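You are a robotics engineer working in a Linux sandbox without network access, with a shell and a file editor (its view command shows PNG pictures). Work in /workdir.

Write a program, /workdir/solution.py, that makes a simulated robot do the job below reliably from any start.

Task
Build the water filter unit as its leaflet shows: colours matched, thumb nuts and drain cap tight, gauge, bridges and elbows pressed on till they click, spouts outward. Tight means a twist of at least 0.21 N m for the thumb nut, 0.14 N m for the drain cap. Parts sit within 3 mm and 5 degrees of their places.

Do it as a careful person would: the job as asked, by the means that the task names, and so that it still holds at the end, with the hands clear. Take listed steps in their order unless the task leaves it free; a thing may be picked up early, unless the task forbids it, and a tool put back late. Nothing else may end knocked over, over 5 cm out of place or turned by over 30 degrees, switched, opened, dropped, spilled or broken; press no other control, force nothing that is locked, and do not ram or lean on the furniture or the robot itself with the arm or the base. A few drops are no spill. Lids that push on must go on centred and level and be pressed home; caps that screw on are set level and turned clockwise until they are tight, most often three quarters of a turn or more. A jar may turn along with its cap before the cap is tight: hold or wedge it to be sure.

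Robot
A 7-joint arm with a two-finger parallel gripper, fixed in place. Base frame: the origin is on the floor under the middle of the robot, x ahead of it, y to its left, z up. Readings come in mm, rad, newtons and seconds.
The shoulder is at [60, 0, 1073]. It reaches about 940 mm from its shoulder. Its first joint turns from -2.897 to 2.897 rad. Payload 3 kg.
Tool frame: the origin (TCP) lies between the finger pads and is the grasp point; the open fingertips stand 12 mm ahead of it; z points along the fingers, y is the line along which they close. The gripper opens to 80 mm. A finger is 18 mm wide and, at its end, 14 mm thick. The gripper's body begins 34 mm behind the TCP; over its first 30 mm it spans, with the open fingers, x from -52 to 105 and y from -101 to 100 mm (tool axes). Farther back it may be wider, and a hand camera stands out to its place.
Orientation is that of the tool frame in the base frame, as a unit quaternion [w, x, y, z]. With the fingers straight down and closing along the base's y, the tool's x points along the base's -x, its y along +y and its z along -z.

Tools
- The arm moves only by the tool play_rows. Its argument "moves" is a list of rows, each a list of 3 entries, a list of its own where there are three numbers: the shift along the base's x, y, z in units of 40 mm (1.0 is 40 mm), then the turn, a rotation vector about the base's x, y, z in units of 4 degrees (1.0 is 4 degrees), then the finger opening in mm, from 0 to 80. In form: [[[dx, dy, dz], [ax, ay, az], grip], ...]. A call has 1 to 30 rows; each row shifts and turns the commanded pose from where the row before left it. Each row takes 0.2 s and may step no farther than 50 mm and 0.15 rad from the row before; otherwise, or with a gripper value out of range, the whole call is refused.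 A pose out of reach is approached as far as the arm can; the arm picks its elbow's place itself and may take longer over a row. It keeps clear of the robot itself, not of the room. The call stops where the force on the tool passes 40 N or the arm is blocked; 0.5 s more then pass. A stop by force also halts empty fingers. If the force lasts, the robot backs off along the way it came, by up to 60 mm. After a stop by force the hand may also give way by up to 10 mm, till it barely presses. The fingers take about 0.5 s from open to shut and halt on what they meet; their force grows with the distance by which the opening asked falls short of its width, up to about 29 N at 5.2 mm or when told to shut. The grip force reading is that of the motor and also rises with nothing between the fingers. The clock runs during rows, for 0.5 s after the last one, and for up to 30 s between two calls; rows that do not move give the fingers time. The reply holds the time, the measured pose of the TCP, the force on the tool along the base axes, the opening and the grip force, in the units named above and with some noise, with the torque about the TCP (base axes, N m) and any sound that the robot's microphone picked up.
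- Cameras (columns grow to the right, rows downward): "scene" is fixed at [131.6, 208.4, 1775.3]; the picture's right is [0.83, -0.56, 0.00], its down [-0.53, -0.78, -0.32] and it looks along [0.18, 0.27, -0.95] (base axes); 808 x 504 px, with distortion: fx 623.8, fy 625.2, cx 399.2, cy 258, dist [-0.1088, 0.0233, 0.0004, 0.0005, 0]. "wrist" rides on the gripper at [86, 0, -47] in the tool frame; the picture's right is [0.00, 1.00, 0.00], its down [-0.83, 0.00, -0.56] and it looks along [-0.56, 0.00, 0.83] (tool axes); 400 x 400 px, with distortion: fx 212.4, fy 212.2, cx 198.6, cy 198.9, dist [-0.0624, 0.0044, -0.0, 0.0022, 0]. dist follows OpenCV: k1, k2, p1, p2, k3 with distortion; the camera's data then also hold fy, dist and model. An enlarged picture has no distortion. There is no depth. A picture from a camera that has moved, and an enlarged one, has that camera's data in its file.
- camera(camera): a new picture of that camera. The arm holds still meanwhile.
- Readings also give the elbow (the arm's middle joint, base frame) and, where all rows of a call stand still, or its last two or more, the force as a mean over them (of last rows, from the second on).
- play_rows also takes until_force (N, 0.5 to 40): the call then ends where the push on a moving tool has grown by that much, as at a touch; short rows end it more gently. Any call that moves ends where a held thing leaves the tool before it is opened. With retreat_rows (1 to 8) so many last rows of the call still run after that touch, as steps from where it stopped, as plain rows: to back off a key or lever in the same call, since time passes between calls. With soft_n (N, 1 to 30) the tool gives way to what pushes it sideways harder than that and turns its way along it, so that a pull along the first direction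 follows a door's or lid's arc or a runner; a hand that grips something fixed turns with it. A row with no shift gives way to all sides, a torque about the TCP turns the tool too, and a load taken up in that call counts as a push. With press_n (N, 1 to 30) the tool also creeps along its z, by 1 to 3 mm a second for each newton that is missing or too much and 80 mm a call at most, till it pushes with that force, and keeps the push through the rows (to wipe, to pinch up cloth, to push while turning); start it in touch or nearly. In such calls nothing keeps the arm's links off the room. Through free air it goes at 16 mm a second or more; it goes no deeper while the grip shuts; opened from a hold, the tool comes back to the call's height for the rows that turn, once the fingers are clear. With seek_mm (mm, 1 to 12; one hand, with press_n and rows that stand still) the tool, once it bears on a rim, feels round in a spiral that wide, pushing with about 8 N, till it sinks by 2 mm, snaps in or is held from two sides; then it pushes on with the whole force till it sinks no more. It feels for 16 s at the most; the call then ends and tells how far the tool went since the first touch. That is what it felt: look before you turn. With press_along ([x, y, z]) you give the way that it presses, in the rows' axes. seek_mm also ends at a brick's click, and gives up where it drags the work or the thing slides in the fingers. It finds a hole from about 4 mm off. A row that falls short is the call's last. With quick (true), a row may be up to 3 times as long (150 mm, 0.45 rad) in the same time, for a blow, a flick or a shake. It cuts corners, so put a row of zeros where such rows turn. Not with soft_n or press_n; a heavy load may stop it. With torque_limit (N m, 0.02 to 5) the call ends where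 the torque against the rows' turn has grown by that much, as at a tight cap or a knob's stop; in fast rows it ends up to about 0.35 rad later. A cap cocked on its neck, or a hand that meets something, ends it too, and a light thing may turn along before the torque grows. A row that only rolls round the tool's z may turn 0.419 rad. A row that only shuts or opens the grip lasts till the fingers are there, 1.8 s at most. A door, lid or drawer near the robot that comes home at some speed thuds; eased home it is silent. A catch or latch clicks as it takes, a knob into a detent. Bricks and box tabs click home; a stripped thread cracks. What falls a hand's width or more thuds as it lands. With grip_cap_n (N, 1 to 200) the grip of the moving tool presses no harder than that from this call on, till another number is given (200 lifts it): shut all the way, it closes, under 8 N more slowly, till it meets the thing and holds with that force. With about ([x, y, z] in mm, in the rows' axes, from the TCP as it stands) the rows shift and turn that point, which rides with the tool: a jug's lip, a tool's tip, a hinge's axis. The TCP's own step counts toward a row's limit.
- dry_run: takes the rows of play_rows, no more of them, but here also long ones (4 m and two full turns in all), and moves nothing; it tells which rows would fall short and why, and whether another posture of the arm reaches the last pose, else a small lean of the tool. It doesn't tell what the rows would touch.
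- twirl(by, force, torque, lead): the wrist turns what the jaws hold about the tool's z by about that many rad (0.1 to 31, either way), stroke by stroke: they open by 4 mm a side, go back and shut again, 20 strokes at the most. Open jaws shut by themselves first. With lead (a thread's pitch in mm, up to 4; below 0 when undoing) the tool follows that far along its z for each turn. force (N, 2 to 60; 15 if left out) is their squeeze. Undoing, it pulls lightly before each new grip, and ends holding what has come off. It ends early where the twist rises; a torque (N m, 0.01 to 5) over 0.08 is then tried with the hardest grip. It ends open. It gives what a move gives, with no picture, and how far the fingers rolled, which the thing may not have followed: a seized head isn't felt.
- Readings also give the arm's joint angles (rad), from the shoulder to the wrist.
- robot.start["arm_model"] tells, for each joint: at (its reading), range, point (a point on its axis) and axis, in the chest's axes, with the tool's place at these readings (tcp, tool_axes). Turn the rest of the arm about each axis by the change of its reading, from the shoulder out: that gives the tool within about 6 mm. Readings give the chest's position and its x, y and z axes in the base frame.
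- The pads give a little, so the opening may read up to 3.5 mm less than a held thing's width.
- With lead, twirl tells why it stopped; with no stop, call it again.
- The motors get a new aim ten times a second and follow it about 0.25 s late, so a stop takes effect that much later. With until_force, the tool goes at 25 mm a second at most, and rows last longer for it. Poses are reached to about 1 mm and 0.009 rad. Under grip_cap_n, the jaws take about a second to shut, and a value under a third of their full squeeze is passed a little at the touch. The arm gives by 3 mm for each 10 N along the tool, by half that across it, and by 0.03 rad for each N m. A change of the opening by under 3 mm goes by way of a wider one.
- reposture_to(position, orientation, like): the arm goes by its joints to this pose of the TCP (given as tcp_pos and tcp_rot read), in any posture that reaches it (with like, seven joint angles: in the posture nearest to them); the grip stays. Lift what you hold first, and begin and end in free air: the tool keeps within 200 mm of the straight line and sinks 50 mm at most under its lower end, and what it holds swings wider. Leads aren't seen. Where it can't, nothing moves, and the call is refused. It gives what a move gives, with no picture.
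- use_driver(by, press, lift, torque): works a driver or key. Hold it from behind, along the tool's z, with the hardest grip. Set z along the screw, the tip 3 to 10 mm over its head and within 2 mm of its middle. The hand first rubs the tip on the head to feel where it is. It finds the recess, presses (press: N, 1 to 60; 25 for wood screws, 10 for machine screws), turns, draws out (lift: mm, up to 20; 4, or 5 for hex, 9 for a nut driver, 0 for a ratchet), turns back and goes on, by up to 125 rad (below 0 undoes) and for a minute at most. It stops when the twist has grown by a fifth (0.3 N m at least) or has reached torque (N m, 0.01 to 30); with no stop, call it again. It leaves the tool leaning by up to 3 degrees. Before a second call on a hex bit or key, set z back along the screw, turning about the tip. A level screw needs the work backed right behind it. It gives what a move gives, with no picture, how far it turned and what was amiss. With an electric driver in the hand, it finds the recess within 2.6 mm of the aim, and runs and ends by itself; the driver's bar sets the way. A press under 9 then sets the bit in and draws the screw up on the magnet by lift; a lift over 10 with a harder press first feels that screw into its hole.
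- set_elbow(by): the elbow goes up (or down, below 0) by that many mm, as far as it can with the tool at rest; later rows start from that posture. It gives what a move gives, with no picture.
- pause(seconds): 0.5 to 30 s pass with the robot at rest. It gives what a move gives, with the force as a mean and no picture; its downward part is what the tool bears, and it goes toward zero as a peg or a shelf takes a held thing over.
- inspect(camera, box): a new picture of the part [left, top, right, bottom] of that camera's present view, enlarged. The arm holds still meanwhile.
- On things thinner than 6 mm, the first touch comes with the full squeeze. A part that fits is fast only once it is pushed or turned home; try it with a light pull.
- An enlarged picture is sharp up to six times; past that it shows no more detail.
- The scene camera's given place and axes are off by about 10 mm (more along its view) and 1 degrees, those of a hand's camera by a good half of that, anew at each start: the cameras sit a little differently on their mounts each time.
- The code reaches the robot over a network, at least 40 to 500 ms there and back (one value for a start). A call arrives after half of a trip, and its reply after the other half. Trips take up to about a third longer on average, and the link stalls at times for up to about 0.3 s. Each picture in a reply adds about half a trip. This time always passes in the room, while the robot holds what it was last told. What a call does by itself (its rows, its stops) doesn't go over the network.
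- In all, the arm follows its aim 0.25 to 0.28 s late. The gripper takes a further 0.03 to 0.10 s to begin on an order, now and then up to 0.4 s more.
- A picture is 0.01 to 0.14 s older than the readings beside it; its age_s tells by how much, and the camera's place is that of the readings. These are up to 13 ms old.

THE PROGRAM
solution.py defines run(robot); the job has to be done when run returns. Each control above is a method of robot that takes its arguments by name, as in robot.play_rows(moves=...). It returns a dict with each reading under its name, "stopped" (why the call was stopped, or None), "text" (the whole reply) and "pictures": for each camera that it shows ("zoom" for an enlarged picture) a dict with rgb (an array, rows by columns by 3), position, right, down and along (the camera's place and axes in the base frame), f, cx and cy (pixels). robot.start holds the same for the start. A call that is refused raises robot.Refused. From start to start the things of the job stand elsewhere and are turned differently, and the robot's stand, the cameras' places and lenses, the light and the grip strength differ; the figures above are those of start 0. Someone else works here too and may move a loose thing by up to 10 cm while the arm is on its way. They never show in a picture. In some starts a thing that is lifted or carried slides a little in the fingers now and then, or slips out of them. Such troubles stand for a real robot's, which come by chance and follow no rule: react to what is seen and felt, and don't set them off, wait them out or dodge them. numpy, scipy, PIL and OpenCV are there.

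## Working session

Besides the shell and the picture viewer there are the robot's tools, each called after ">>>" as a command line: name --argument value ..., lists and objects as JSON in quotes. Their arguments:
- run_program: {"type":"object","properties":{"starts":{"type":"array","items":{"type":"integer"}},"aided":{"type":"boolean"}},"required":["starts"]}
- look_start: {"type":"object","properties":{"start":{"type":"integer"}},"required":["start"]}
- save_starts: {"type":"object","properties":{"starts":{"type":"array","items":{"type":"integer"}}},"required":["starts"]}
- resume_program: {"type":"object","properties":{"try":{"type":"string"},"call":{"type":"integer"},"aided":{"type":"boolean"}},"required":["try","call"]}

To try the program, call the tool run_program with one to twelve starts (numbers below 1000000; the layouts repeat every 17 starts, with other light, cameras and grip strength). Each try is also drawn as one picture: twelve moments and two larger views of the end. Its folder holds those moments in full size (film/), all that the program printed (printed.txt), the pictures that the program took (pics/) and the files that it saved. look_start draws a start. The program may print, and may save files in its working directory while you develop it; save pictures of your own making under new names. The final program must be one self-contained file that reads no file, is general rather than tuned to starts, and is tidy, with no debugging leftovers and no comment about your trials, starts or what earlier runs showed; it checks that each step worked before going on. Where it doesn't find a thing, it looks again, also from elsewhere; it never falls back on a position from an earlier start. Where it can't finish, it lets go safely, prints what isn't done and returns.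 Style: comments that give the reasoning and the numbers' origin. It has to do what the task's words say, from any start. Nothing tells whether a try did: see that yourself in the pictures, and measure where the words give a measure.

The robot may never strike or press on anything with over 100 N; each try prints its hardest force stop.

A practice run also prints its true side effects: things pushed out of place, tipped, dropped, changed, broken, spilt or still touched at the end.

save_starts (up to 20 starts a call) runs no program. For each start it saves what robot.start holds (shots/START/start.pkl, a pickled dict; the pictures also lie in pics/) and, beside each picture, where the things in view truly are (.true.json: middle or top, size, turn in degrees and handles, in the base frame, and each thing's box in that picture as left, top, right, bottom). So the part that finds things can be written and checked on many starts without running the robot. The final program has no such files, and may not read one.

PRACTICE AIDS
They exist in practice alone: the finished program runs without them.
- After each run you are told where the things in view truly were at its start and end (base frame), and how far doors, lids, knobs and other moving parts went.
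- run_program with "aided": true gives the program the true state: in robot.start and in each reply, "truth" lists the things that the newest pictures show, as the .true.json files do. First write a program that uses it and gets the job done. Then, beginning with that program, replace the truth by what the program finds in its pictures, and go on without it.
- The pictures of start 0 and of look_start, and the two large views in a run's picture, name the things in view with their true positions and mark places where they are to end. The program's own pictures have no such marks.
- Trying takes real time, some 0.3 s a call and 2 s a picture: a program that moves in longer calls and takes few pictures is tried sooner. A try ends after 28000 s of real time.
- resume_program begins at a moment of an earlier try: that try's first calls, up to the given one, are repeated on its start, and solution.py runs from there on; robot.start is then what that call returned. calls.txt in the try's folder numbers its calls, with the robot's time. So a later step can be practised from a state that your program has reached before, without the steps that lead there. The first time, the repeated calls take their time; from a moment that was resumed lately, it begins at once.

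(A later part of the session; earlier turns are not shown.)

```bash
cd /workdir && ls -la . src dev && wc -l src/*.py && cat dev/build.sh && cat src/00_head.py src/10_vision.py
```

```text
.:
total 148
drwxr-xr-x 10 agent agent   4096 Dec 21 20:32 .
drwxr-xr-x 22 root  root    4096 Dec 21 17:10 ..
drwxr-xr-x  2 agent agent   4096 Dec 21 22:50 __pycache__
drwxr-xr-x  2 agent agent   4096 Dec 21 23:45 dev
drwxr-xr-x  4 agent agent   4096 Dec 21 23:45 old
drwxr-xr-x  2 agent agent   4096 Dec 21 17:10 pics
drwxr-xr-x 51 agent agent   4096 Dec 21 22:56 runs
drwxr-xr-x 19 agent agent   4096 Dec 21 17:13 shots
-rw-r--r--  1 agent agent 103769 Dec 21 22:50 solution.py
drwxr-xr-x  2 agent agent   4096 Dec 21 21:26 src
drwxr-xr-x  3 agent agent   4096 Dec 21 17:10 start0

dev:
total 37968
drwxr-xr-x  2 agent agent    4096 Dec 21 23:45 .
drwxr-xr-x 10 agent agent    4096 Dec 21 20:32 ..
-rw-r--r--  1 agent agent     900 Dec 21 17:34 armview.py
-rw-r--r--  1 agent agent     948 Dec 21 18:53 bias.py
-rwxr-xr-x  1 agent agent     343 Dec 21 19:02 build.sh
-rw-r--r--  1 agent agent     610 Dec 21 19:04 c2.py
-rw-r--r--  1 agent agent     949 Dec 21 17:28 cal0.py
-rw-r--r--  1 agent agent    1511 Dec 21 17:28 cal1.py
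-rw-r--r--  1 agent agent     978 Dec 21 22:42 cl.py
-rw-r--r--  1 agent agent    1261 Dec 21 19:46 cs.py
-rw-r--r--  1 agent agent     822 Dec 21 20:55 dg.py
-rw-r--r--  1 agent agent     321 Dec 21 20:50 ed.py
-rw-r--r--  1 agent agent     568 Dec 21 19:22 ev.py
-rw-r--r--  1 agent agent    3122 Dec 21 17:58 exp2.py
-rw-r--r--  1 agent agent    1893 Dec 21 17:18 exp_common.py
-rw-r--r--  1 agent agent    1017 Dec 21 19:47 fa.py
-rw-r--r--  1 agent agent     784 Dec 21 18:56 fb.py
-rw-r--r--  1 agent agent    1576 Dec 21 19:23 fd.py
-rw-r--r--  1 agent agent     615 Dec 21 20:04 ff.py
-rw-r--r--  1 agent agent    1105 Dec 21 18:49 fing.py
-rw-r--r--  1 agent agent     244 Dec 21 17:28 fix0.pkl
-rw-r--r--  1 agent agent     316 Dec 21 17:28 fix1.pkl
-rw-r--r--  1 agent agent    1109 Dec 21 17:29 geo1.py
-rw-r--r--  1 agent agent    2074 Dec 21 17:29 geo2.py
-rw-r--r--  1 agent agent     646 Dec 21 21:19 hd.py
-rw-r--r--  1 agent agent    1121 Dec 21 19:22 hp.py
-rw-r--r--  1 agent agent    1857 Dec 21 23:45 hv.py
-rw-r--r--  1 agent agent    1484 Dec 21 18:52 ih.py
-rw-r--r--  1 agent agent     416 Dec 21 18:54 ik.py
-rw-r--r--  1 agent agent   92660 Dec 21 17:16 lay.png
-rw-r--r--  1 agent agent    1125 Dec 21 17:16 lay.py
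-rw-r--r--  1 agent agent   71916 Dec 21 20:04 lay0.pkl
-rw-r--r--  1 agent agent   85919 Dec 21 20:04 lay1.pkl
-rw-r--r--  1 agent agent   95105 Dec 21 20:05 lay10.pkl
-rw-r--r--  1 agent agent   94599 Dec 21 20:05 lay11.pkl
-rw-r--r--  1 agent agent  103781 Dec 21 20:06 lay12.pkl
-rw-r--r--  1 agent agent   79310 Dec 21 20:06 lay13.pkl
-rw-r--r--  1 agent agent   98020 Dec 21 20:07 lay14.pkl
-rw-r--r--  1 agent agent  106199 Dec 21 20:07 lay15.pkl
-rw-r--r--  1 agent agent  101098 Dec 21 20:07 lay16.pkl
-rw-r--r--  1 agent agent   68726 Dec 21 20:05 lay2.pkl
-rw-r--r--  1 agent agent   98017 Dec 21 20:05 lay3.pkl
-rw-r--r--  1 agent agent   74778 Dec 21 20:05 lay4.pkl
-rw-r--r--  1 agent agent   75900 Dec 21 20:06 lay5.pkl
-rw-r--r--  1 agent agent  107314 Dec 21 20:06 lay6.pkl
-rw-r--r--  1 agent agent   96953 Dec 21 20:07 lay7.pkl
-rw-r--r--  1 agent agent  104518 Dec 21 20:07 lay8.pkl
-rw-r--r--  1 agent agent  103728 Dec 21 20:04 lay9.pkl
-rw-r--r--  1 agent agent    5447 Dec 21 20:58 lib.py
-rw-r--r--  1 agent agent     728 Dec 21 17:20 lt.py
-rw-r--r--  1 agent agent 3520520 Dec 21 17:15 m0.png
-rw-r--r--  1 agent agent 3381350 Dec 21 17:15 m1.png
-rw-r--r--  1 agent agent 2975122 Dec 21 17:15 m2.png
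-rw-r--r--  1 agent agent    1025 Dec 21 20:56 map.py
-rwxr-xr-x  1 agent agent      72 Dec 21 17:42 mk.sh
-rw-r--r--  1 agent agent     904 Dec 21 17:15 mont.py
-rw-r--r--  1 agent agent     925 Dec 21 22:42 ov.py
-rw-r--r--  1 agent agent    1612 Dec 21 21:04 pl.py
-rw-r--r--  1 agent agent     888 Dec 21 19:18 pm.py
-rw-r--r--  1 agent agent 1049048 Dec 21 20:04 pts0.npy
-rw-r--r--  1 agent agent 1189400 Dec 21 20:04 pts1.npy
-rw-r--r--  1 agent agent 1603040 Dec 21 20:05 pts10.npy
-rw-r--r--  1 agent agent 1706036 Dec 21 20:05 pts11.npy
-rw-r--r--  1 agent agent 1765316 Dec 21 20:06 pts12.npy
-rw-r--r--  1 agent agent 1245992 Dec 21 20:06 pts13.npy
-rw-r--r--  1 agent agent 1745528 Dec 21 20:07 pts14.npy
-rw-r--r--  1 agent agent 1793900 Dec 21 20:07 pts15.npy
-rw-r--r--  1 agent agent 1775384 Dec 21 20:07 pts16.npy
-rw-r--r--  1 agent agent  934892 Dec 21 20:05 pts2.npy
-rw-r--r--  1 agent agent 1267304 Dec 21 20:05 pts3.npy
-rw-r--r--  1 agent agent  893096 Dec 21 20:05 pts4.npy
-rw-r--r--  1 agent agent  886304 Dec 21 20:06 pts5.npy
-rw-r--r--  1 agent agent 1966124 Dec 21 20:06 pts6.npy
-rw-r--r--  1 agent agent 1872116 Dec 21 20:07 pts7.npy
-rw-r--r--  1 agent agent 1628696 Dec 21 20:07 pts8.npy
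-rw-r--r--  1 agent agent 1720556 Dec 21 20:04 pts9.npy
-rw-r--r--  1 agent agent    1002 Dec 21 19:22 pv.py
-rw-r--r--  1 agent agent     651 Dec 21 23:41 pv2.py
-rw-r--r--  1 agent agent     715 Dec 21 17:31 rect.py
-rw-r--r--  1 agent agent  587717 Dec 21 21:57 resume.pkl
-rw-r--r--  1 agent agent     465 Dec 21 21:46 rs.py
-rw-r--r--  1 agent agent    1372 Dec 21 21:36 rt.py
-rw-r--r--  1 agent agent     798 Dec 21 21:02 sh.py
-rw-r--r--  1 agent agent    1058 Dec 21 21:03 sh2.py
-rw-r--r--  1 agent agent    1297 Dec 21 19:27 st.py
-rw-r--r--  1 agent agent     264 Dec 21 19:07 sv.py
-rw-r--r--  1 agent agent  968665 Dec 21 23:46 t.png
-rw-r--r--  1 agent agent  427179 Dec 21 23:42 t1.png
-rw-r--r--  1 agent agent     635 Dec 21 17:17 tile.py
-rw-r--r--  1 agent agent     703 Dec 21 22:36 tq.py
-rw-r--r--  1 agent agent    1060 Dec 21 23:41 tr.py
-rw-r--r--  1 agent agent    1389 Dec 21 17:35 tri.py
-rw-r--r--  1 agent agent    2666 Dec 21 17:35 tri2.py
-rw-r--r--  1 agent agent    7465 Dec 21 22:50 wrap.py

src:
total 140
drwxr-xr-x  2 agent agent  4096 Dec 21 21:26 .
drwxr-xr-x 10 agent agent  4096 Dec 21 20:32 ..
-rw-r--r--  1 agent agent  2144 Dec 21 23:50 00_head.py
-rw-r--r--  1 agent agent 14398 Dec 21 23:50 10_vision.py
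-rw-r--r--  1 agent agent 10288 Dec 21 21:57 20_arm.py
-rw-r--r--  1 agent agent  6357 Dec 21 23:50 30_parts.py
-rw-r--r--  1 agent agent  1274 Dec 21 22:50 32_steps.py
-rw-r--r--  1 agent agent  2919 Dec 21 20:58 40_room.py
-rw-r--r--  1 agent agent  5801 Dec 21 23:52 50_sight.py
-rw-r--r--  1 agent agent  7410 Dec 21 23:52 51_find.py
-rw-r--r--  1 agent agent  5431 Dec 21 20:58 52_relief.py
-rw-r--r--  1 agent agent  7900 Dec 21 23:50 60_plan.py
-rw-r--r--  1 agent agent 19291 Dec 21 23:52 62_grips.py
-rw-r--r--  1 agent agent 12347 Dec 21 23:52 70_scout.py
-rw-r--r--  1 agent agent 12237 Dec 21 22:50 72_hands.py
-rw-r--r--  1 agent agent  2240 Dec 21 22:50 80_job.py
    84 src/00_head.py
   292 src/10_vision.py
   215 src/20_arm.py
   131 src/30_parts.py
    26 src/32_steps.py
    58 src/40_room.py
   123 src/50_sight.py
   131 src/51_find.py
    90 src/52_relief.py
   143 src/60_plan.py
   363 src/62_grips.py
   215 src/70_scout.py
   265 src/72_hands.py
    66 src/80_job.py
  2202 total
#!/bin/bash
# build.sh [dev files...]: concatenates src/*.py (and the given dev files) into solution.py
cd /workdir; python3 - "$@" <<'PY'
import glob,sys
open('solution.py','w').write('\n\n\n'.join(open(f).read().strip('\n') for f in sorted(glob.glob('src/*.py'))+sys.argv[1:])+'\n')
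PY
python3 -m py_compile solution.py && wc -l solution.py
"""Builds the water filter unit in the leaflet's order."""
import itertools
import re
from dataclasses import dataclass, replace
from functools import cached_property, lru_cache

import cv2
import numpy as np
from scipy import ndimage
from scipy.optimize import least_squares
from scipy.spatial import ConvexHull
from scipy.spatial.transform import Rotation

# Lengths are in mm, angles in rad and forces in N, unless a name says otherwise.
UP = np.array([0.0, 0.0, 1.0])
DEG = np.pi / 180


# ---------------------------------------------------------------- poses

def unit(v):
    return np.asarray(v, float) / np.linalg.norm(v)


def wrap(angle, period=2 * np.pi):
    return (angle + period / 2) % period - period / 2


def heading(v):
    return np.arctan2(v[1], v[0])


def turn(rotvec):
    return Rotation.from_rotvec(rotvec).as_matrix()


def rotvec(matrix):
    return Rotation.from_matrix(matrix).as_rotvec()


class Pose:
    """A rigid placement: pose(points) maps points, pose @ other chains placements."""

    def __init__(self, p=(0, 0, 0), R=None):
        self.p = np.array(p, float)
        self.R = np.eye(3) if R is None else np.array(R, float)

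    @staticmethod
    def flat(x, y, z, yaw=0.0):
        return Pose((x, y, z), turn(yaw * UP))

    @staticmethod
    def about(point, spin):
        """The motion that turns things by this rotation vector about the point."""
        return Pose(point - turn(spin) @ point, turn(spin))

    def __call__(self, points):
        return np.asarray(points, float) @ self.R.T + self.p

    def __matmul__(self, other):
        return Pose(self(other.p), self.R @ other.R)

    def inv(self):
        return Pose(-self.p @ self.R, self.R.T)

    def shifted(self, by):
        return Pose(self.p + by, self.R)

    def raised(self, by):
        return self.shifted(by * UP)

    def nudged(self, six):
        """Shifted and turned along and about its own axes."""
        return self @ Pose(six[:3], turn(six[3:6]))

    @property
    def yaw(self):
        return heading(self.R[:, 0])

    @property
    def tilt(self):
        return np.arccos(np.clip(self.R[2, 2], -1, 1))


# ---------------------------------------------------------------- pictures

class View:
    """A picture and the camera that took it; fix corrects the camera's given place."""

    def __init__(self, picture, fix=None):
        self.rgb = np.ascontiguousarray(picture["rgb"])
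        axes = np.array([picture[k] for k in ("right", "down", "along")], float).T
        u, _, vt = np.linalg.svd(axes)
        self.given = Pose(picture["position"], u @ vt)
        self.pose = self.given if fix is None else self.given.nudged(fix)
        self.f = np.array([picture["f"], picture.get("fy", picture["f"])], float)
        # The camera's data count from the first pixel's corner, arrays from its middle.
        self.c = np.array([picture["cx"], picture["cy"]]) - 0.5
        self.dist = np.array(picture.get("dist", np.zeros(5)), float)
        self.size = np.array(self.rgb.shape[1::-1])
        self.smooth = cv2.GaussianBlur(self.rgb.astype(np.float32), (0, 0), 0.8)
        self.gain = np.ones(3, np.float32)
        self.hiders, self.tool, self.maps = [], None, {}

    def balance(self, gain=None):
        """Sets the colour balance, if none is given from the pale grey of bench and paper."""
        pixels = self.smooth[::4, ::4].reshape(-1, 3)
        value = pixels.max(1)
        pale = pixels[(np.ptp(pixels, axis=1) < 0.25 * value) & (value > 0.75 * np.median(value))]
        pale = np.median(pale if len(pale) > 50 else pixels, axis=0) + 1
        self.gain = pale.mean() / pale if gain is None else gain
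        self.grey, self.maps = pale.mean(), {}

    def paint(self, colour):
        """How much each pixel looks like this paint."""
        if colour not in self.maps:
            # The light is uneven, so black and white are told from what lies within 10 degrees.
            small = cv2.medianBlur(self.rgb.max(2)[::4, ::4], 2 * int(min(self.f[0] / 24, 50)) + 1)
            around = cv2.resize(small, self.rgb.shape[1::-1]).astype(np.float32) + 1
            self.maps[colour] = likeness(self.smooth * self.gain, colour, around)
        return self.maps[colour]

    def distort(self, xy):
        k1, k2, p1, p2, k3 = self.dist
        x, y = xy[..., 0], xy[..., 1]
        # The lens polynomial holds only inside the picture, so it is frozen beyond.
        r2 = np.minimum(x * x + y * y, 2.5)
        k = 1 + r2 * (k1 + r2 * (k2 + r2 * k3))
        return np.stack([x * k + 2 * p1 * x * y + p2 * (r2 + 2 * x * x),
                         y * k + p1 * (r2 + 2 * y * y) + 2 * p2 * x * y], -1)

    def project(self, points, pose=None):
        pose = pose or self.pose
        q = (np.asarray(points, float) - pose.p) @ pose.R
        xy = q[..., :2] / np.maximum(q[..., 2:], 1.0)
        return (self.distort(xy) if self.dist.any() else xy) * self.f + self.c

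    def rays(self, uv):
        want = (np.asarray(uv, float) - self.c) / self.f
        xy = want.copy()
        for _ in range(8 if self.dist.any() else 0):
            xy += want - self.distort(xy)
        return np.concatenate([xy, np.ones_like(xy[..., :1])], -1) @ self.pose.R.T

    def on_level(self, uv, z):
        """Where the rays of these pixels meet the level z."""
        d = self.rays(uv)
        return self.pose.p + d * (z - self.pose.p[2]) / np.minimum(d[..., 2:], -1e-3)

    def inside(self, uv, margin=0):
        return np.all((uv >= margin) & (uv <= self.size - 1 - margin), axis=-1)

    def px_per_mm(self, point):
        return self.f[0] / max((point - self.pose.p) @ self.pose.R[:, 2], 20.0)

    def near(self, points, solids, margin):
        """Those of the solids that show within about margin mm of the points."""
        uv, margin = self.project(points), margin * self.px_per_mm(points.mean(0))
        low, high = uv.min(0) - margin, uv.max(0) + margin
        return [solid for solid in solids for uv in [self.project(solid.points)]
                if np.all((uv.max(0) > low) & (uv.min(0) < high))]

    def cover(self, solids):
        """The mask of the pixels that these solids fill."""
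        mask = np.zeros(self.rgb.shape[:2], np.uint8)
        for solid in solids:
            self.fill(mask, solid, 1)
        return mask

    def fill(self, mask, solid, value):
        corners = cv2.convexHull(self.project(solid.points).clip(-3e3, 3e3).astype(np.float32))
        cv2.fillConvexPoly(mask, np.round(corners * 16).astype(np.int32), value, shift=4)

    def sample(self, uv):
        """White-balanced colours at the pixels uv (rows by columns by 2)."""
        uv = np.asarray(uv, np.float32)
        return self.gain * cv2.remap(self.smooth, uv[..., 0], uv[..., 1], cv2.INTER_LINEAR,
                                     borderMode=cv2.BORDER_REPLICATE)


def ramp(x, zero, one):
    return np.clip((x - zero) / (one - zero), 0, 1)


# Middle and half width of each paint's hue (degrees), and the least saturation.
HUES = {"red": (4, 14, 0.33), "orange": (26, 13, 0.45), "brass": (40, 14, 0.45),
        "yellow": (46, 13, 0.45), "green": (100, 30, 0.35), "teal": (180, 22, 0.4),
        "blue": (220, 20, 0.45)}
PAINTS = {"black", "white", *HUES}


def likeness(rgb, colour, around=128.0):
    """From 0 to 1, how much pixels look like a paint, given the brightness around them."""
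    hsv = cv2.cvtColor(np.asarray(rgb, np.float32) / 255, cv2.COLOR_RGB2HSV)
    hue, sat, value = hsv[..., 0], hsv[..., 1], hsv[..., 2] * 255
    if colour == "black":
        return ramp(value / around, 0.66, 0.48) * ramp(sat, 0.5, 0.35)
    if colour == "white":
        return ramp(value / around, 1.06, 1.2) * ramp(sat, 0.25, 0.15)
    middle, half, least = HUES[colour]
    return (ramp(np.abs(wrap(hue - middle, 360)), half + 4, half - 2)
            * ramp(sat, least - 0.12, least + 0.08) * ramp(value, 12, 28))


# ---------------------------------------------------------------- shapes

class Solid:
    """A convex piece of a thing, given by its corners. Nothing is expected of edges at colour None."""

    def __init__(self, points, colour):
        self.points = np.asarray(points, float)
        self.colour, self.only_hides = colour, colour is None
        self.faces = np.unique(ConvexHull(self.points).equations.round(6), axis=0)

    def placed(self, pose, hide=False):
        other = object.__new__(Solid)
        other.points, other.colour, other.only_hides = pose(self.points), self.colour, hide or self.only_hides
        normals = self.faces[:, :3] @ pose.R.T
        other.faces = np.column_stack([normals, self.faces[:, 3] - normals @ pose.p])
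        return other

    def depth(self, eye, rays):
        """How far each ray runs till it enters this solid; inf where it misses."""
        slope = rays @ self.faces[:, :3].T
        with np.errstate(divide="ignore", invalid="ignore"):
            t = -(self.faces[:, :3] @ eye + self.faces[:, 3]) / slope
        enter = np.where(slope < 0, t, 0).max(axis=1)
        leave = np.where(slope > 0, t, np.inf).min(axis=1)
        return np.where(enter < leave, enter, np.inf)


def lathe(profile, colour, at=(0, 0, 0), along_x=False):
    """A turned solid from (height, radius) pairs, upright or lying along x."""
    a = np.arange(40) * 2 * np.pi / 40
    points = np.vstack([np.column_stack([r * np.cos(a), r * np.sin(a), np.full(40, h)])
                        for h, r in profile])
    return Solid((points[:, [2, 0, 1]] if along_x else points) + at, colour)


def block(xs, ys, zs, colour):
    return Solid(list(itertools.product(xs, ys, zs)), colour)


def placed(solids, pose, hide=False):
    return [s.placed(pose, hide) for s in solids]


def front_solid(view, solids, uv):
    """The index of the solid seen at each pixel; len(solids) where there is none."""
    rays = view.rays(uv)
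    depths = [s.depth(view.pose.p, rays) for s in solids] + [np.full(len(uv), 1e9)]
    return np.argmin(depths, axis=0)


def outline(view, solids, paints, spacing=5.0):
    """Visible points on the borders of the painted areas.

    Gives the points in space, the normals in the picture (out of the paint) and the paints.
    """
    points, normals, owner = [], [], []
    for i, solid in enumerate(solids):
        if solid.only_hides:
            continue
        uv = view.project(solid.points)
        ring = cv2.convexHull(uv.astype(np.float32), returnPoints=False).ravel()
        ring = np.append(ring, ring[0])
        sides = np.diff(uv[ring], axis=0)
        lengths = np.linalg.norm(sides, axis=1) + 1e-9
        run = np.append(0, np.cumsum(lengths))
        at = np.linspace(0, run[-1], int(np.clip(run[-1] / spacing, 24, 220)), endpoint=False)
        at += at[1] / 2
        k = np.searchsorted(run, at) - 1
        share = ((at - run[k]) / lengths[k])[:, None]
        points.append(solid.points[ring[k]] * (1 - share) + solid.points[ring[k + 1]] * share)
        normal = sides[k][:, ::-1] * [1, -1] / lengths[k][:, None]
        normals.append(normal * np.sign(np.sum(normal * (uv[ring[k]] - uv.mean(0)), 1))[:, None])
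        owner.append(np.full(len(k), i))
    points, normals, owner = np.vstack(points), np.vstack(normals), np.concatenate(owner)
    uv = view.project(points)
    colours = np.array([s.colour or "hidden" for s in solids] + ["beyond"])
    inner, outer = (front_solid(view, solids, uv + px * normals) for px in (-0.7, 1.5))
    within, without = colours[inner], colours[outer]
    # Where two paints meet, the one named first tells the edge.
    ranks = np.array([len(paints) if s.only_hides else (*paints, s.colour).index(s.colour) for s in solids]
                     + [len(paints)])
    painted = ranks[inner] <= ranks[outer]
    keep = ((inner == owner) & (within != without) & (without != "hidden")
            & (np.minimum(ranks[inner], ranks[outer]) < len(paints)) & view.inside(uv, 4))
    normals = np.where(painted[:, None], normals, -normals)
    return points[keep], normals[keep], np.where(painted, within, without)[keep]


def find_edges(view, uv, normals, paints, reach):
    """Searches along each normal for the paint's end: the offsets (px) and which were found."""
    side = 3
    steps = np.arange(-reach - side, reach + side + 1)
    where = uv[:, None] + normals[:, None] * steps[:, None]
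    rgb = view.sample(where)
    k = np.arange(side, len(steps) - side)
    total = np.cumsum(np.pad(rgb, ((0, 0), (1, 0), (0, 0))), axis=1) / side
    inner, outer = total[:, k] - total[:, k - side], total[:, k + side + 1] - total[:, k + 1]
    # Grey parts have no colour to go by, only a step in it.
    step = np.linalg.norm(inner - outer, axis=2) / (np.linalg.norm(inner + outer, axis=2) + 30)
    drop = step / (step + 0.06)
    for paint in set(paints) & PAINTS:
        a, b = inner[paints == paint], outer[paints == paint]
        if paint in HUES:
            drop[paints == paint] = likeness(a, paint) - likeness(b, paint)
        else:
            drop[paints == paint] *= ((a.max(2) > b.max(2)) == (paint == "white")) * (np.ptp(a, axis=2) < 50)
    drop *= view.inside(where[:, k], 2)
    best = np.argmax(drop * (1 - 0.4 * np.abs(steps[k]) / (reach + 1)), axis=1)
    rows = np.arange(len(uv))
    # The steepest change of colour nearby is the edge itself, whatever the thresholds.
    slope = np.linalg.norm(ndimage.gaussian_filter1d(rgb, 0.8, axis=1, order=1), axis=2)
    near = k[best][:, None] + np.arange(-2, 3)
    peak = near[rows, np.argmax(slope[rows[:, None], near], axis=1)]
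    a, b, c = slope[rows, peak - 1], slope[rows, peak], slope[rows, peak + 1]
    fine = np.clip(0.5 * (c - a) / np.maximum(2 * b - a - c, 1e-6), -0.7, 0.7)
    return steps[peak] + fine, drop[rows, best] > 0.4


def fit(views, solids, paints, pose_of, start, prior, reaches=(5, 2.5, 1.2, 0.8), hiders=(),
        camera_of=None):
    """Moves a thing until its outline lies on the pictures' edges.

    pose_of(x) places the thing, prior holds the spread of each number in x about start,
    and reaches are the search widths in mm. With camera_of(view, x) the cameras move too.
    Gives x and the share of the outline that lies on an edge; that tends to a half where
    little of the outline is in sight.
    """
    start, prior = np.array(start, float), np.array(prior, float)
    x, share, loose = start.copy(), 0.0, np.flatnonzero(prior)
    corners = np.vstack([s.points for s in placed(solids, pose_of(x))])
    screens = [view.near(corners, list(hiders) + view.hiders, 20) for view in views]
    for reach in reaches:
        pose, marks, total = pose_of(x), [], 0
        scene = placed(solids, pose)
        for view, screen in zip(views, screens):
            if camera_of:
                view.pose = camera_of(view, x)
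            points, normals, colours = outline(view, scene + screen, paints)
            if len(points) < 6:
                continue
            scale = view.px_per_mm(points.mean(0))
            uv = view.project(points)
            offsets, found = find_edges(view, uv, normals, colours, int(max(reach * scale, 3)))
            total += len(points)
            marks.append((view, pose.inv()(points[found]), normals[found],
                          (uv + normals * offsets[:, None])[found], max(1.0, 0.25 * scale)))
        if sum(len(m[1]) for m in marks) < 10:
            return x, 10 / (total + 20)

        def misses(x):
            """Distances from outline to edge, in units of a pixel or 0.25 mm, the larger."""
            pose = pose_of(x)
            return np.concatenate([
                np.sum((view.project(pose(points), camera_of and camera_of(view, x)) - edge)
                       * normals, axis=1) / grain for view, points, normals, edge, grain in marks])

        for width in (4 * reach + 1, 2 * reach + 1, reach + 0.5):
            miss = misses(x)
            slopes = np.column_stack([(misses(x + d) - miss) / d.sum()
                                      for d in np.diag(np.minimum(prior, 1) * 1e-3)[loose]])
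            # Cauchy weights drop stray edges; neighbouring points are far from independent.
            weight = 0.3 / (1 + (miss / width) ** 2) ** 2
            stiffness = np.diag(1 / np.square(prior[loose]))
            x[loose] -= np.linalg.solve(slopes.T * weight @ slopes + stiffness,
                                        slopes.T @ (weight * miss) + stiffness @ (x - start)[loose])
        share = (np.sum(np.abs(misses(x)) < 2) + 10) / (total + 20)
    if camera_of:
        for view in views:
            view.pose = camera_of(view, x)
    return x, share
```

```bash
cd /workdir && cat src/2*.py src/3*.py
```

```text
# ---------------------------------------------------------------- the arm's build

class Chain:
    """The arm's kinematics, from the model that the robot gives."""

    def __init__(self, start):
        model = start["arm_model"]
        chest = Pose(start["chest position"], np.array(start["chest axes"]).T)
        self.zero = np.array(model["at"])
        self.low, self.high = np.array(model["range"]).T
        self.middle = (self.low + self.high) / 2
        self.points = chest(model["point"])
        self.axes = np.array([unit(a) for a in model["axis"]]) @ chest.R.T
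        self.tool = chest @ Pose(model["tcp"], turn(rotvec(np.array(model["tool_axes"]).T)))
        # Each joint's twist, as a 4 by 4 matrix.
        self.twists = np.zeros((7, 4, 4))
        self.twists[:, :3, :3] = np.cross(np.eye(3), self.axes[:, None])
        self.twists[:, :3, 3] = np.cross(self.points, self.axes)
        self.shoulder, self.centre = self.points[0], self.tool.inv()(self.points[5])

    def forward(self, q):
        """For joint angles (n by 7): the joints' points and axes, the tool's place and axes."""
        angles = (q - self.zero).T[..., None, None]
        K = self.twists[:, None]
        links = np.eye(4) + np.sin(angles) * K + (1 - np.cos(angles)) * (K @ K)
        links = np.array(list(itertools.accumulate(links, np.matmul)))
        R, t = links[..., :3, :3], links[..., :3, 3]
        points, axes = ((R @ v[:, None, :, None])[..., 0].swapaxes(0, 1) for v in (self.points, self.axes))
        return points + t.swapaxes(0, 1), axes, R[-1] @ self.tool.p + t[-1], R[-1] @ self.tool.R

    def within_reach(self, p, R):
        """The wrist's centre lies on a circle round the tool's z; can the arm stretch to it?"""
        shoulder = np.einsum("ni,nij->nj", self.shoulder - p, R)
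        upper, fore = np.linalg.norm(np.diff(self.points[[0, 3, 5]], axis=0), axis=1)
        across = np.hypot(*shoulder.T[:2]) - np.hypot(*self.centre[:2])
        return np.hypot(across, shoulder[:, 2] - self.centre[2]) < upper + fore

    def seeds(self, p, R, swivel):
        """Postures with the elbow up and, for a swivel of 0, over the arm's own plane."""
        q = np.tile([0, 0.5, swivel, 1.6, 0, 0.8, 0], (len(p), 1))
        bearing = np.arctan2(*(p - self.shoulder).T[1::-1])
        q[:, 0] = bearing - 0.4 * swivel
        q[:, 6] = self.middle[6] + wrap(bearing - np.arctan2(-R[:, 0, 1], R[:, 1, 1]) - self.middle[6])
        return q

    def solve(self, p, R, seeds):
        """Joint angles for each place and axes of the tool, and whether they reach it.

        The third joint stays at its seed, which sets the elbow's swivel.
        """
        q = np.array(np.broadcast_to(seeds, (len(p), 7)), float)
        # The arm is straight at 0.47 rad of the elbow; the wrist keeps a reserve for drift.
        low, high = self.low + [.1, .1, 0, .45, .1, .1, .2], self.high - [.1, .1, 0, .05, .1, .1, .2]
        for _ in range(16):
            points, axes, tcp, tool = self.forward(q)
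            spin = R @ tool.transpose(0, 2, 1)
            miss = np.hstack([(p - tcp) / 200, (spin - spin.transpose(0, 2, 1))[:, [2, 0, 1], [1, 2, 0]] / 2])
            if np.abs(miss).max() < 1e-3:
                break
            slopes = np.concatenate([np.cross(axes, tcp[:, None] - points) / 200, axes], 2)
            slopes[:, 2] = 0
            normal = slopes.transpose(0, 2, 1) @ slopes + 1e-3 * np.eye(6)
            step = (slopes @ np.linalg.solve(normal, miss[..., None]))[..., 0]
            step *= 0.4 / np.maximum(np.abs(step).max(1, keepdims=True), 0.4)
            q = np.clip(q + step, low, high)
        return q, (np.abs(miss).max(1) < 3e-3) & (np.trace(spin, axis1=1, axis2=2) > 2)

    def forearm(self, q):
        """Balls that cover the wrist and the forearm in each posture."""
        points, axes, tcp, R = self.forward(q)
        wrist = np.stack([axes[:, 4], axes[:, 5], np.cross(axes[:, 4], axes[:, 5])], 2)
        # The wrist's housing runs on from its centre to the tool's axis.
        housing = np.append((points[:, 5] + tcp + R[..., 2] * self.centre[2]) / 2, np.full((len(q), 1), 48), 1)
        return np.concatenate([in_frames(FOREARM_BALLS, points[:, 5], wrist), housing[:, None]], 1)


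def grid(*values):
    return np.array(list(itertools.product(*map(np.atleast_1d, values))), float)


def stacked(poses):
    return np.array([pose.p for pose in poses]), np.array([pose.R for pose in poses])


def in_frames(balls, origins, axes):
    centres = balls[:, :3] @ axes.transpose(0, 2, 1) + origins[:, None]
    return np.concatenate([centres, np.broadcast_to(balls[:, 3:], (*centres.shape[:2], 1))], 2)


# The robot's shape as balls (x, y, z, radius): the gripper's given sizes, the rest as the cameras show it.
FINGERTIP = 12.3
FINGER_BALLS = np.vstack([grid([-5, 5], [4, 10], [8.3, 1, -5], 4)]
                         + [grid([-5, 5], 9 + 0.64 * back, -back, 5) for back in (5, 12, 19, 26, 33)])
HAND_BALLS = np.vstack([
    grid([-21, -7, 7, 21], np.linspace(-92, 92, 15), -44, 10.5),  # the palm
    grid(0, np.linspace(-72, 72, 5), [-68, -98], 32),             # the body
    grid(-41, [-11, 11], [-51, -68, -85], 13),                    # the box at its back
    grid([79, 94], [-10, 10], [-51, -66], 13), [(52, 0, -80, 22)],  # the camera on its stalk
    grid(-48, [-48, 48], -115, 22), grid(0, 0, [-140, -190, -245], 47)])  # the last link
# From the wrist's centre: along the forearm, along the wrist's axis, across both.
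FOREARM_BALLS = np.vstack([
    [(25 * np.cos(a), -30, 25 * np.sin(a), 25) for a in np.arange(8) * np.pi / 4],  # the wrist's free end
    [(0, -8, 0, 49), (0, 20, 0, 49), (0, 50, 0, 52), (0, 80, 0, 52), (-50, 78, 0, 50), (-100, 72, 0, 48),
     (-150, 55, 0, 48), (-200, 20, 0, 58), (-250, 0, 0, 60), (-310, 0, 0, 62), (-384, 0, 0, 65)]])


def finger_balls(opening):
    finger = FINGER_BALLS + [0, opening / 2, 0, 0]
    return np.vstack([finger, finger * [1, -1, 1, 1]])


def finger_solids(opening):
    """What the gripper hides from its own camera, in the tool's frame."""
    solids = [block((-29, 29), (-102, 102), (-126, -36), None)]
    for side in (-1, 1):
        for half, corners in ((8, [(0, 12.3), (13.5, 12.3), (0, -8.5), (14, -8.5)]),
                              (10, [(7, -5), (15, -1), (20, -37), (38, -37)])):
            solids.append(Solid([(x, side * (opening / 2 + y), z)
                                 for x in (-half, half) for y, z in corners], None))
    return solids


def hand_axes(yaw, lean=0.0):
    """The fingers point down and, with lean, toward yaw; the camera is on the far side of that."""
    return turn(yaw * UP) @ turn([0, -lean, 0]) @ np.diag([-1.0, 1, -1])


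# ---------------------------------------------------------------- moving

class Setback(Exception):
    """A try went wrong in a way that a fresh look and another try may mend."""


class Arm:
    """Moves the tool and keeps the newest readings."""

    def __init__(self, robot):
        self.robot, self.state = robot, robot.start
        self.chain = Chain(robot.start)
        self.grip = float(np.clip(robot.start["width"], 0, 80))
        self.clicks, self.at_rest = 0, False

    @property
    def pose(self):
        w, x, y, z = self.state["tcp_rot"]
        return Pose(self.state["tcp_pos"], Rotation.from_quat([x, y, z, w]).as_matrix())

    @property
    def q(self):
        return np.array(self.state["joint angles"], float)

    @property
    def width(self):
        return self.state["width"]

    def call(self, name, **arguments):
        """Runs a control; tells whether it ran to its end."""
        self.state = getattr(self.robot, name)(**arguments)
        heard = "".join(re.findall(r"heard:.*", self.state["text"]))
        self.clicks += bool(re.search("snap|click", heard))
        self.at_rest = name == "pause"
        return not self.state["stopped"]

    def rest(self):
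        """The arm still creeps by some tenths of a mm when a move returns."""
        if not self.at_rest:
            self.call("pause", seconds=0.5)

    def play(self, steps, **how):
        """Plays (shift, turn) steps as rows, whose units are 40 mm and 4 degrees."""
        rows = [[(np.asarray(shift) / 40).tolist(), (np.asarray(spin) / (4 * DEG)).tolist(),
                 self.grip] for shift, spin in steps]
        return all(self.call("play_rows", moves=rows[i:i + 30], **how)
                   for i in range(0, len(rows), 30))

    def follow(self, poses, step=40.0, **how):
        """Goes through these poses on straight lines, in rows of at most step mm and 0.14 rad."""
        steps = []
        for a, b in zip([self.pose] + poses, poses):
            shift, spin = b.p - a.p, rotvec(b.R @ a.R.T)
            n = int(max(np.linalg.norm(shift) / step, np.linalg.norm(spin) / 0.14)) + 1
            steps += [(shift / n, spin / n)] * n
        return self.play(steps, **how)

    def rise(self, by, step=30.0, **how):
        return self.follow([self.pose.raised(by)], step, **how)

    def stand(self, rows, **how):
        return self.play([(np.zeros(3), np.zeros(3))] * rows, **how)

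    def fingers(self, opening):
        self.grip = float(np.clip(opening, 0, 80))
        self.stand(1)

    def settle(self, goal, q=None, within=0.5, points=((0, 0, 0),)):
        """Brings these points of the tool's frame to within so many mm of where the goal has them.

        Rows end up to some mm off; moves by the joints end within a mm, differently each time.
        """
        aim = goal
        for _ in range(5):
            x, y, z, w = Rotation.from_matrix(aim.R).as_quat()
            try:
                if not self.call("reposture_to", position=aim.p.tolist(), orientation=[w, x, y, z],
                                 like=(self.q if q is None else q).tolist()):
                    return False
            except self.robot.Refused:
                return self.follow([goal], 10)
            if within < 1:
                self.rest()
            miss = np.linalg.norm((self.pose(points) - goal(points)) * [1, 1, 0.4], axis=1).max()
            if miss < within or miss > 4 + within:
                break
            aim = Pose(aim.p + 0.4 * (goal.p - self.pose.p), turn(0.4 * rotvec(goal.R @ self.pose.R.T)) @ aim.R)
        return miss < 2 + within
# ---------------------------------------------------------------- the kit
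# Sizes are as measured in close pictures. Each part's origin is the middle of its foot.

@dataclass(eq=False)
class Kind:
    name: str
    solids: list
    paints: tuple      # the colours by which it is found
    width: float = 0   # between the pads
    waist: tuple = ()  # from which height to which the pads can bear on it
    grips: tuple = ()  # the TCP's usual height over its foot, and a higher one for tight places
    period: float = 0  # the turn after which it looks the same; 0 for round things
    count: int = 1
    spans: tuple = ()  # other ways to take it: the hand's yaw, the x of the grip's middle and its width
    twist: float = 0   # the torque (N m) at which it counts as tight, if it is screwed on
    falls: tuple = (90, 180)  # the turns about its x (degrees) in which it can lie after a fall

    @cached_property
    def corners(self):
        points = np.vstack([solid.points for solid in self.solids])
        return points[ConvexHull(points).vertices]

    @cached_property
    def rests(self):
        """The poses in which it can rest on the level 0, the upright one first."""
        poses = [Pose(R=turn([angle * DEG, 0, 0])) for angle in (0, *self.falls)]
        return [pose.raised(-pose(self.corners)[:, 2].min()) for pose in poses]

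    def mark(self, rest):
        """The paint that shows best in that pose, and its middle; a fallen gauge hides its dial."""
        paint = "brass" if self is GAUGE and rest.tilt else self.paints[0]
        hulls = [ConvexHull(solid.points) for solid in self.solids if solid.colour == paint]
        return paint, rest(np.average([h.points.mean(0) for h in hulls], 0, [h.volume for h in hulls]))

    def turned(self, rest, point):
        """Things in that pose, at all yaws that can be told apart, with their mark at the point."""
        period = self.period or 2 * np.pi * (0 < rest.tilt < 3)
        return [Thing(self, Pose.flat(*point, yaw) @ rest.shifted(-self.mark(rest)[1]))
                for yaw in np.arange(0, period or 0.1, 30.1 * DEG)]


def cartridge(colour):
    return Kind(f"{colour} cartridge", [
        lathe([(24.4, 22.2), (120.2, 22.2)], colour), lathe([(0, 22), (24.4, 22)], "plastic"),
        lathe([(120.2, 22), (126, 22), (130, 18)], "plastic"),
        lathe([(130, 7), (147, 7), (148.7, 5.5)], "plastic")], (colour, "plastic"),
        44, (0, 126), (117, 124), falls=(90,))


def pipe_leg(x, colour):
    return lathe([(0, 8.5), (28, 8.5), (30, 6.5)], colour, (x, 0, 0))


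def elbow(colour):
    return Kind(f"{colour} elbow", [
        pipe_leg(0, colour), lathe([(0, 6), (17, 6)], colour, (0, 0, 21.5), True),
        lathe([(17, 4), (23, 4)], "plastic", (0, 0, 21.5), True)], (colour, "plastic"),
        17, (0, 28), (20, 27), 2 * np.pi, spans=((np.pi / 2, 7.2, 31.5),), falls=(90, -90, 180))


CAP = Kind("drain cap", [lathe([(0, 13.6), (15.5, 13.6), (18, 11.1)], "black")], ("black",),
           27, (0, 16), (15.5, 19), twist=0.14)
GAUGE = Kind("gauge", [lathe([(28, 16.5), (28.3, 16.5)], "white"), lathe([(15, 19), (26, 19), (28, 17.4)], "steel"),
                       lathe([(0, 12), (15, 12)], "brass")], ("white", "brass", "steel"), 38, (15, 26), (23, 30))
CARTRIDGES = {colour: cartridge(colour) for colour in ("orange", "black", "teal", "green")}
RING = Kind("seal ring", [lathe([(0, 13), (0.5, 13.5), (7.3, 13.5), (7.8, 13)], "red"),
                          lathe([(7.8, 7.5), (7.9, 7.5)], None)], ("red",),
            27, (0, 7.5), (13.6,), count=4, falls=(90,))
HEAD = Kind("head", [block((-156, 156), (-21, 21), (0, 22), "white")]
            + [block(xs, (-21, 21), (22, 22.3), colour)
               for xs, colour in (((-124, -106), "red"), ((106, 124), "blue"))]
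            + [lathe([(22, 4), (33, 4), (34, 3)], "steel", (x, 0, 0))
               for x in (-96, -72, -40, -16, 16, 40, 72, 96)],
            ("red", "blue", "white"), 42, (0, 22), (18, 27), 2 * np.pi,
            spans=((0, -25, 42), (0, 25, 42)), falls=())
NUT = Kind("thumb nut", [lathe([(5.5, 14.8), (15, 14.8)], "brass"), lathe([(0, 8), (5.5, 8)], "brass")],
           ("brass",), 30, (5.5, 15), (15, 20), count=2, twist=0.21)
BRIDGE = Kind("bridge", [pipe_leg(-16, "yellow"), pipe_leg(16, "yellow"),
                         lathe([(-16, 7), (16, 7)], "yellow", (0, 0, 22), True)], ("yellow",),
              14, (15, 28), (21, 27), np.pi, 3, ((np.pi / 2, 0, 49),))
ELBOWS = {colour: elbow(colour) for colour in ("red", "blue")}
KINDS = [HEAD, *CARTRIDGES.values(), GAUGE, CAP, BRIDGE, NUT, RING, *ELBOWS.values()]

# The base's frame: x runs from IN to OUT, z is the height over the bench.
PLATE_TOP, SOCKET_TOP, SHOULDER, SPIGOT_TOP = 26.0, 42.0, 156.0, 174.7
HEAD_SEAT, HEAD_TOP, NIPPLE_TOP, STUD_TOP = 164.6, 186.6, 198.6, 203.0
ROW_Y, SOCKET_XS, POST_XS = 24.0, (-84, -28, 28, 84), (-142, 142)
LABEL_SPOTS = np.array([(-134, -34, 26.4), (134, -34, 26.4)])
LABELS = [block((x - 12, x + 12), (y - 12, y + 12), (z - 0.1, z), colour)
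          for (x, y, z), colour in zip(LABEL_SPOTS, ("red", "blue"))]
PLATE = block((-160, 160), (-60, 60), (0, PLATE_TOP), "plate")
SOCKETS = [lathe([(26, 26.7), (SOCKET_TOP, 26.7)], "socket", (x, ROW_Y, 0)) for x in SOCKET_XS]
STUBS = [lathe([(26, 4), (38, 4)], "brass", (-58, -33, 0)), lathe([(26, 4.7), (35, 4.7), (36, 4)], "brass", (58, -33, 0))]
POSTS = [lathe(profile, "post", (x, ROW_Y, 0)) for x in POST_XS
         for profile in ([(26, 7), (HEAD_SEAT, 7)], [(HEAD_SEAT, 4), (STUD_TOP, 4)])]
BASE = Kind("base", [*LABELS, PLATE, *SOCKETS, *STUBS, *POSTS], ("red", "blue", "orange", "teal", "green", "brass"),
            period=2 * np.pi)


@dataclass(eq=False)
class Thing:
    kind: Kind
    pose: Pose

    @property
    def corners(self):
        return self.pose(self.kind.corners)

    @property
    def middle(self):
        return self.pose((self.kind.corners.min(0) + self.kind.corners.max(0)) / 2)

    @property
    def bottom(self):
        return self.corners[:, 2].min()

    @property
    def top(self):
        return self.corners[:, 2].max()

    @property
    def stands(self):
        return self.pose.tilt < 3 * DEG

    @property
    def solids(self):
        return placed(self.kind.solids, self.pose)

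    @property
    def hiders(self):
        return placed(self.kind.solids, self.pose, hide=True)
@dataclass(eq=False)
class Step:
    kind: Kind
    seat: Pose    # where the part's foot ends, in the base's frame
    mouth: float  # the height at which its foot meets the socket, spigot or stud
    host: Kind    # what carries that socket, spigot or stud

    @property
    def clicks(self):
        return self.kind in (GAUGE, BRIDGE, *ELBOWS.values())


def leaflet(colours):
    """The leaflet's steps 2 to 8; within each, the order is free."""
    def row(kind, x, seat, mouth, host, yaw=0.0):
        return Step(kind, Pose.flat(x, ROW_Y, seat, yaw), mouth, host)

    sockets = [(x, CARTRIDGES[colour]) for x, colour in zip(SOCKET_XS, colours)]
    return [[Step(CAP, Pose((58, -33, PLATE_TOP)), 36, BASE), Step(GAUGE, Pose((-58, -33, PLATE_TOP)), 38, BASE)],
            [row(kind, x, PLATE_TOP, SOCKET_TOP, BASE) for x, kind in sockets],
            [row(RING, x, SHOULDER, SPIGOT_TOP, kind) for x, kind in sockets],
            [row(HEAD, 0, HEAD_SEAT, STUD_TOP, BASE)],
            [row(NUT, x, HEAD_TOP, STUD_TOP, HEAD) for x in POST_XS],
            [row(BRIDGE, x, HEAD_TOP, NIPPLE_TOP, HEAD) for x in (-56, 0, 56)],
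            [row(ELBOWS["red"], -96, HEAD_TOP, NIPPLE_TOP, HEAD, np.pi),
             row(ELBOWS["blue"], 96, HEAD_TOP, NIPPLE_TOP, HEAD)]]
```

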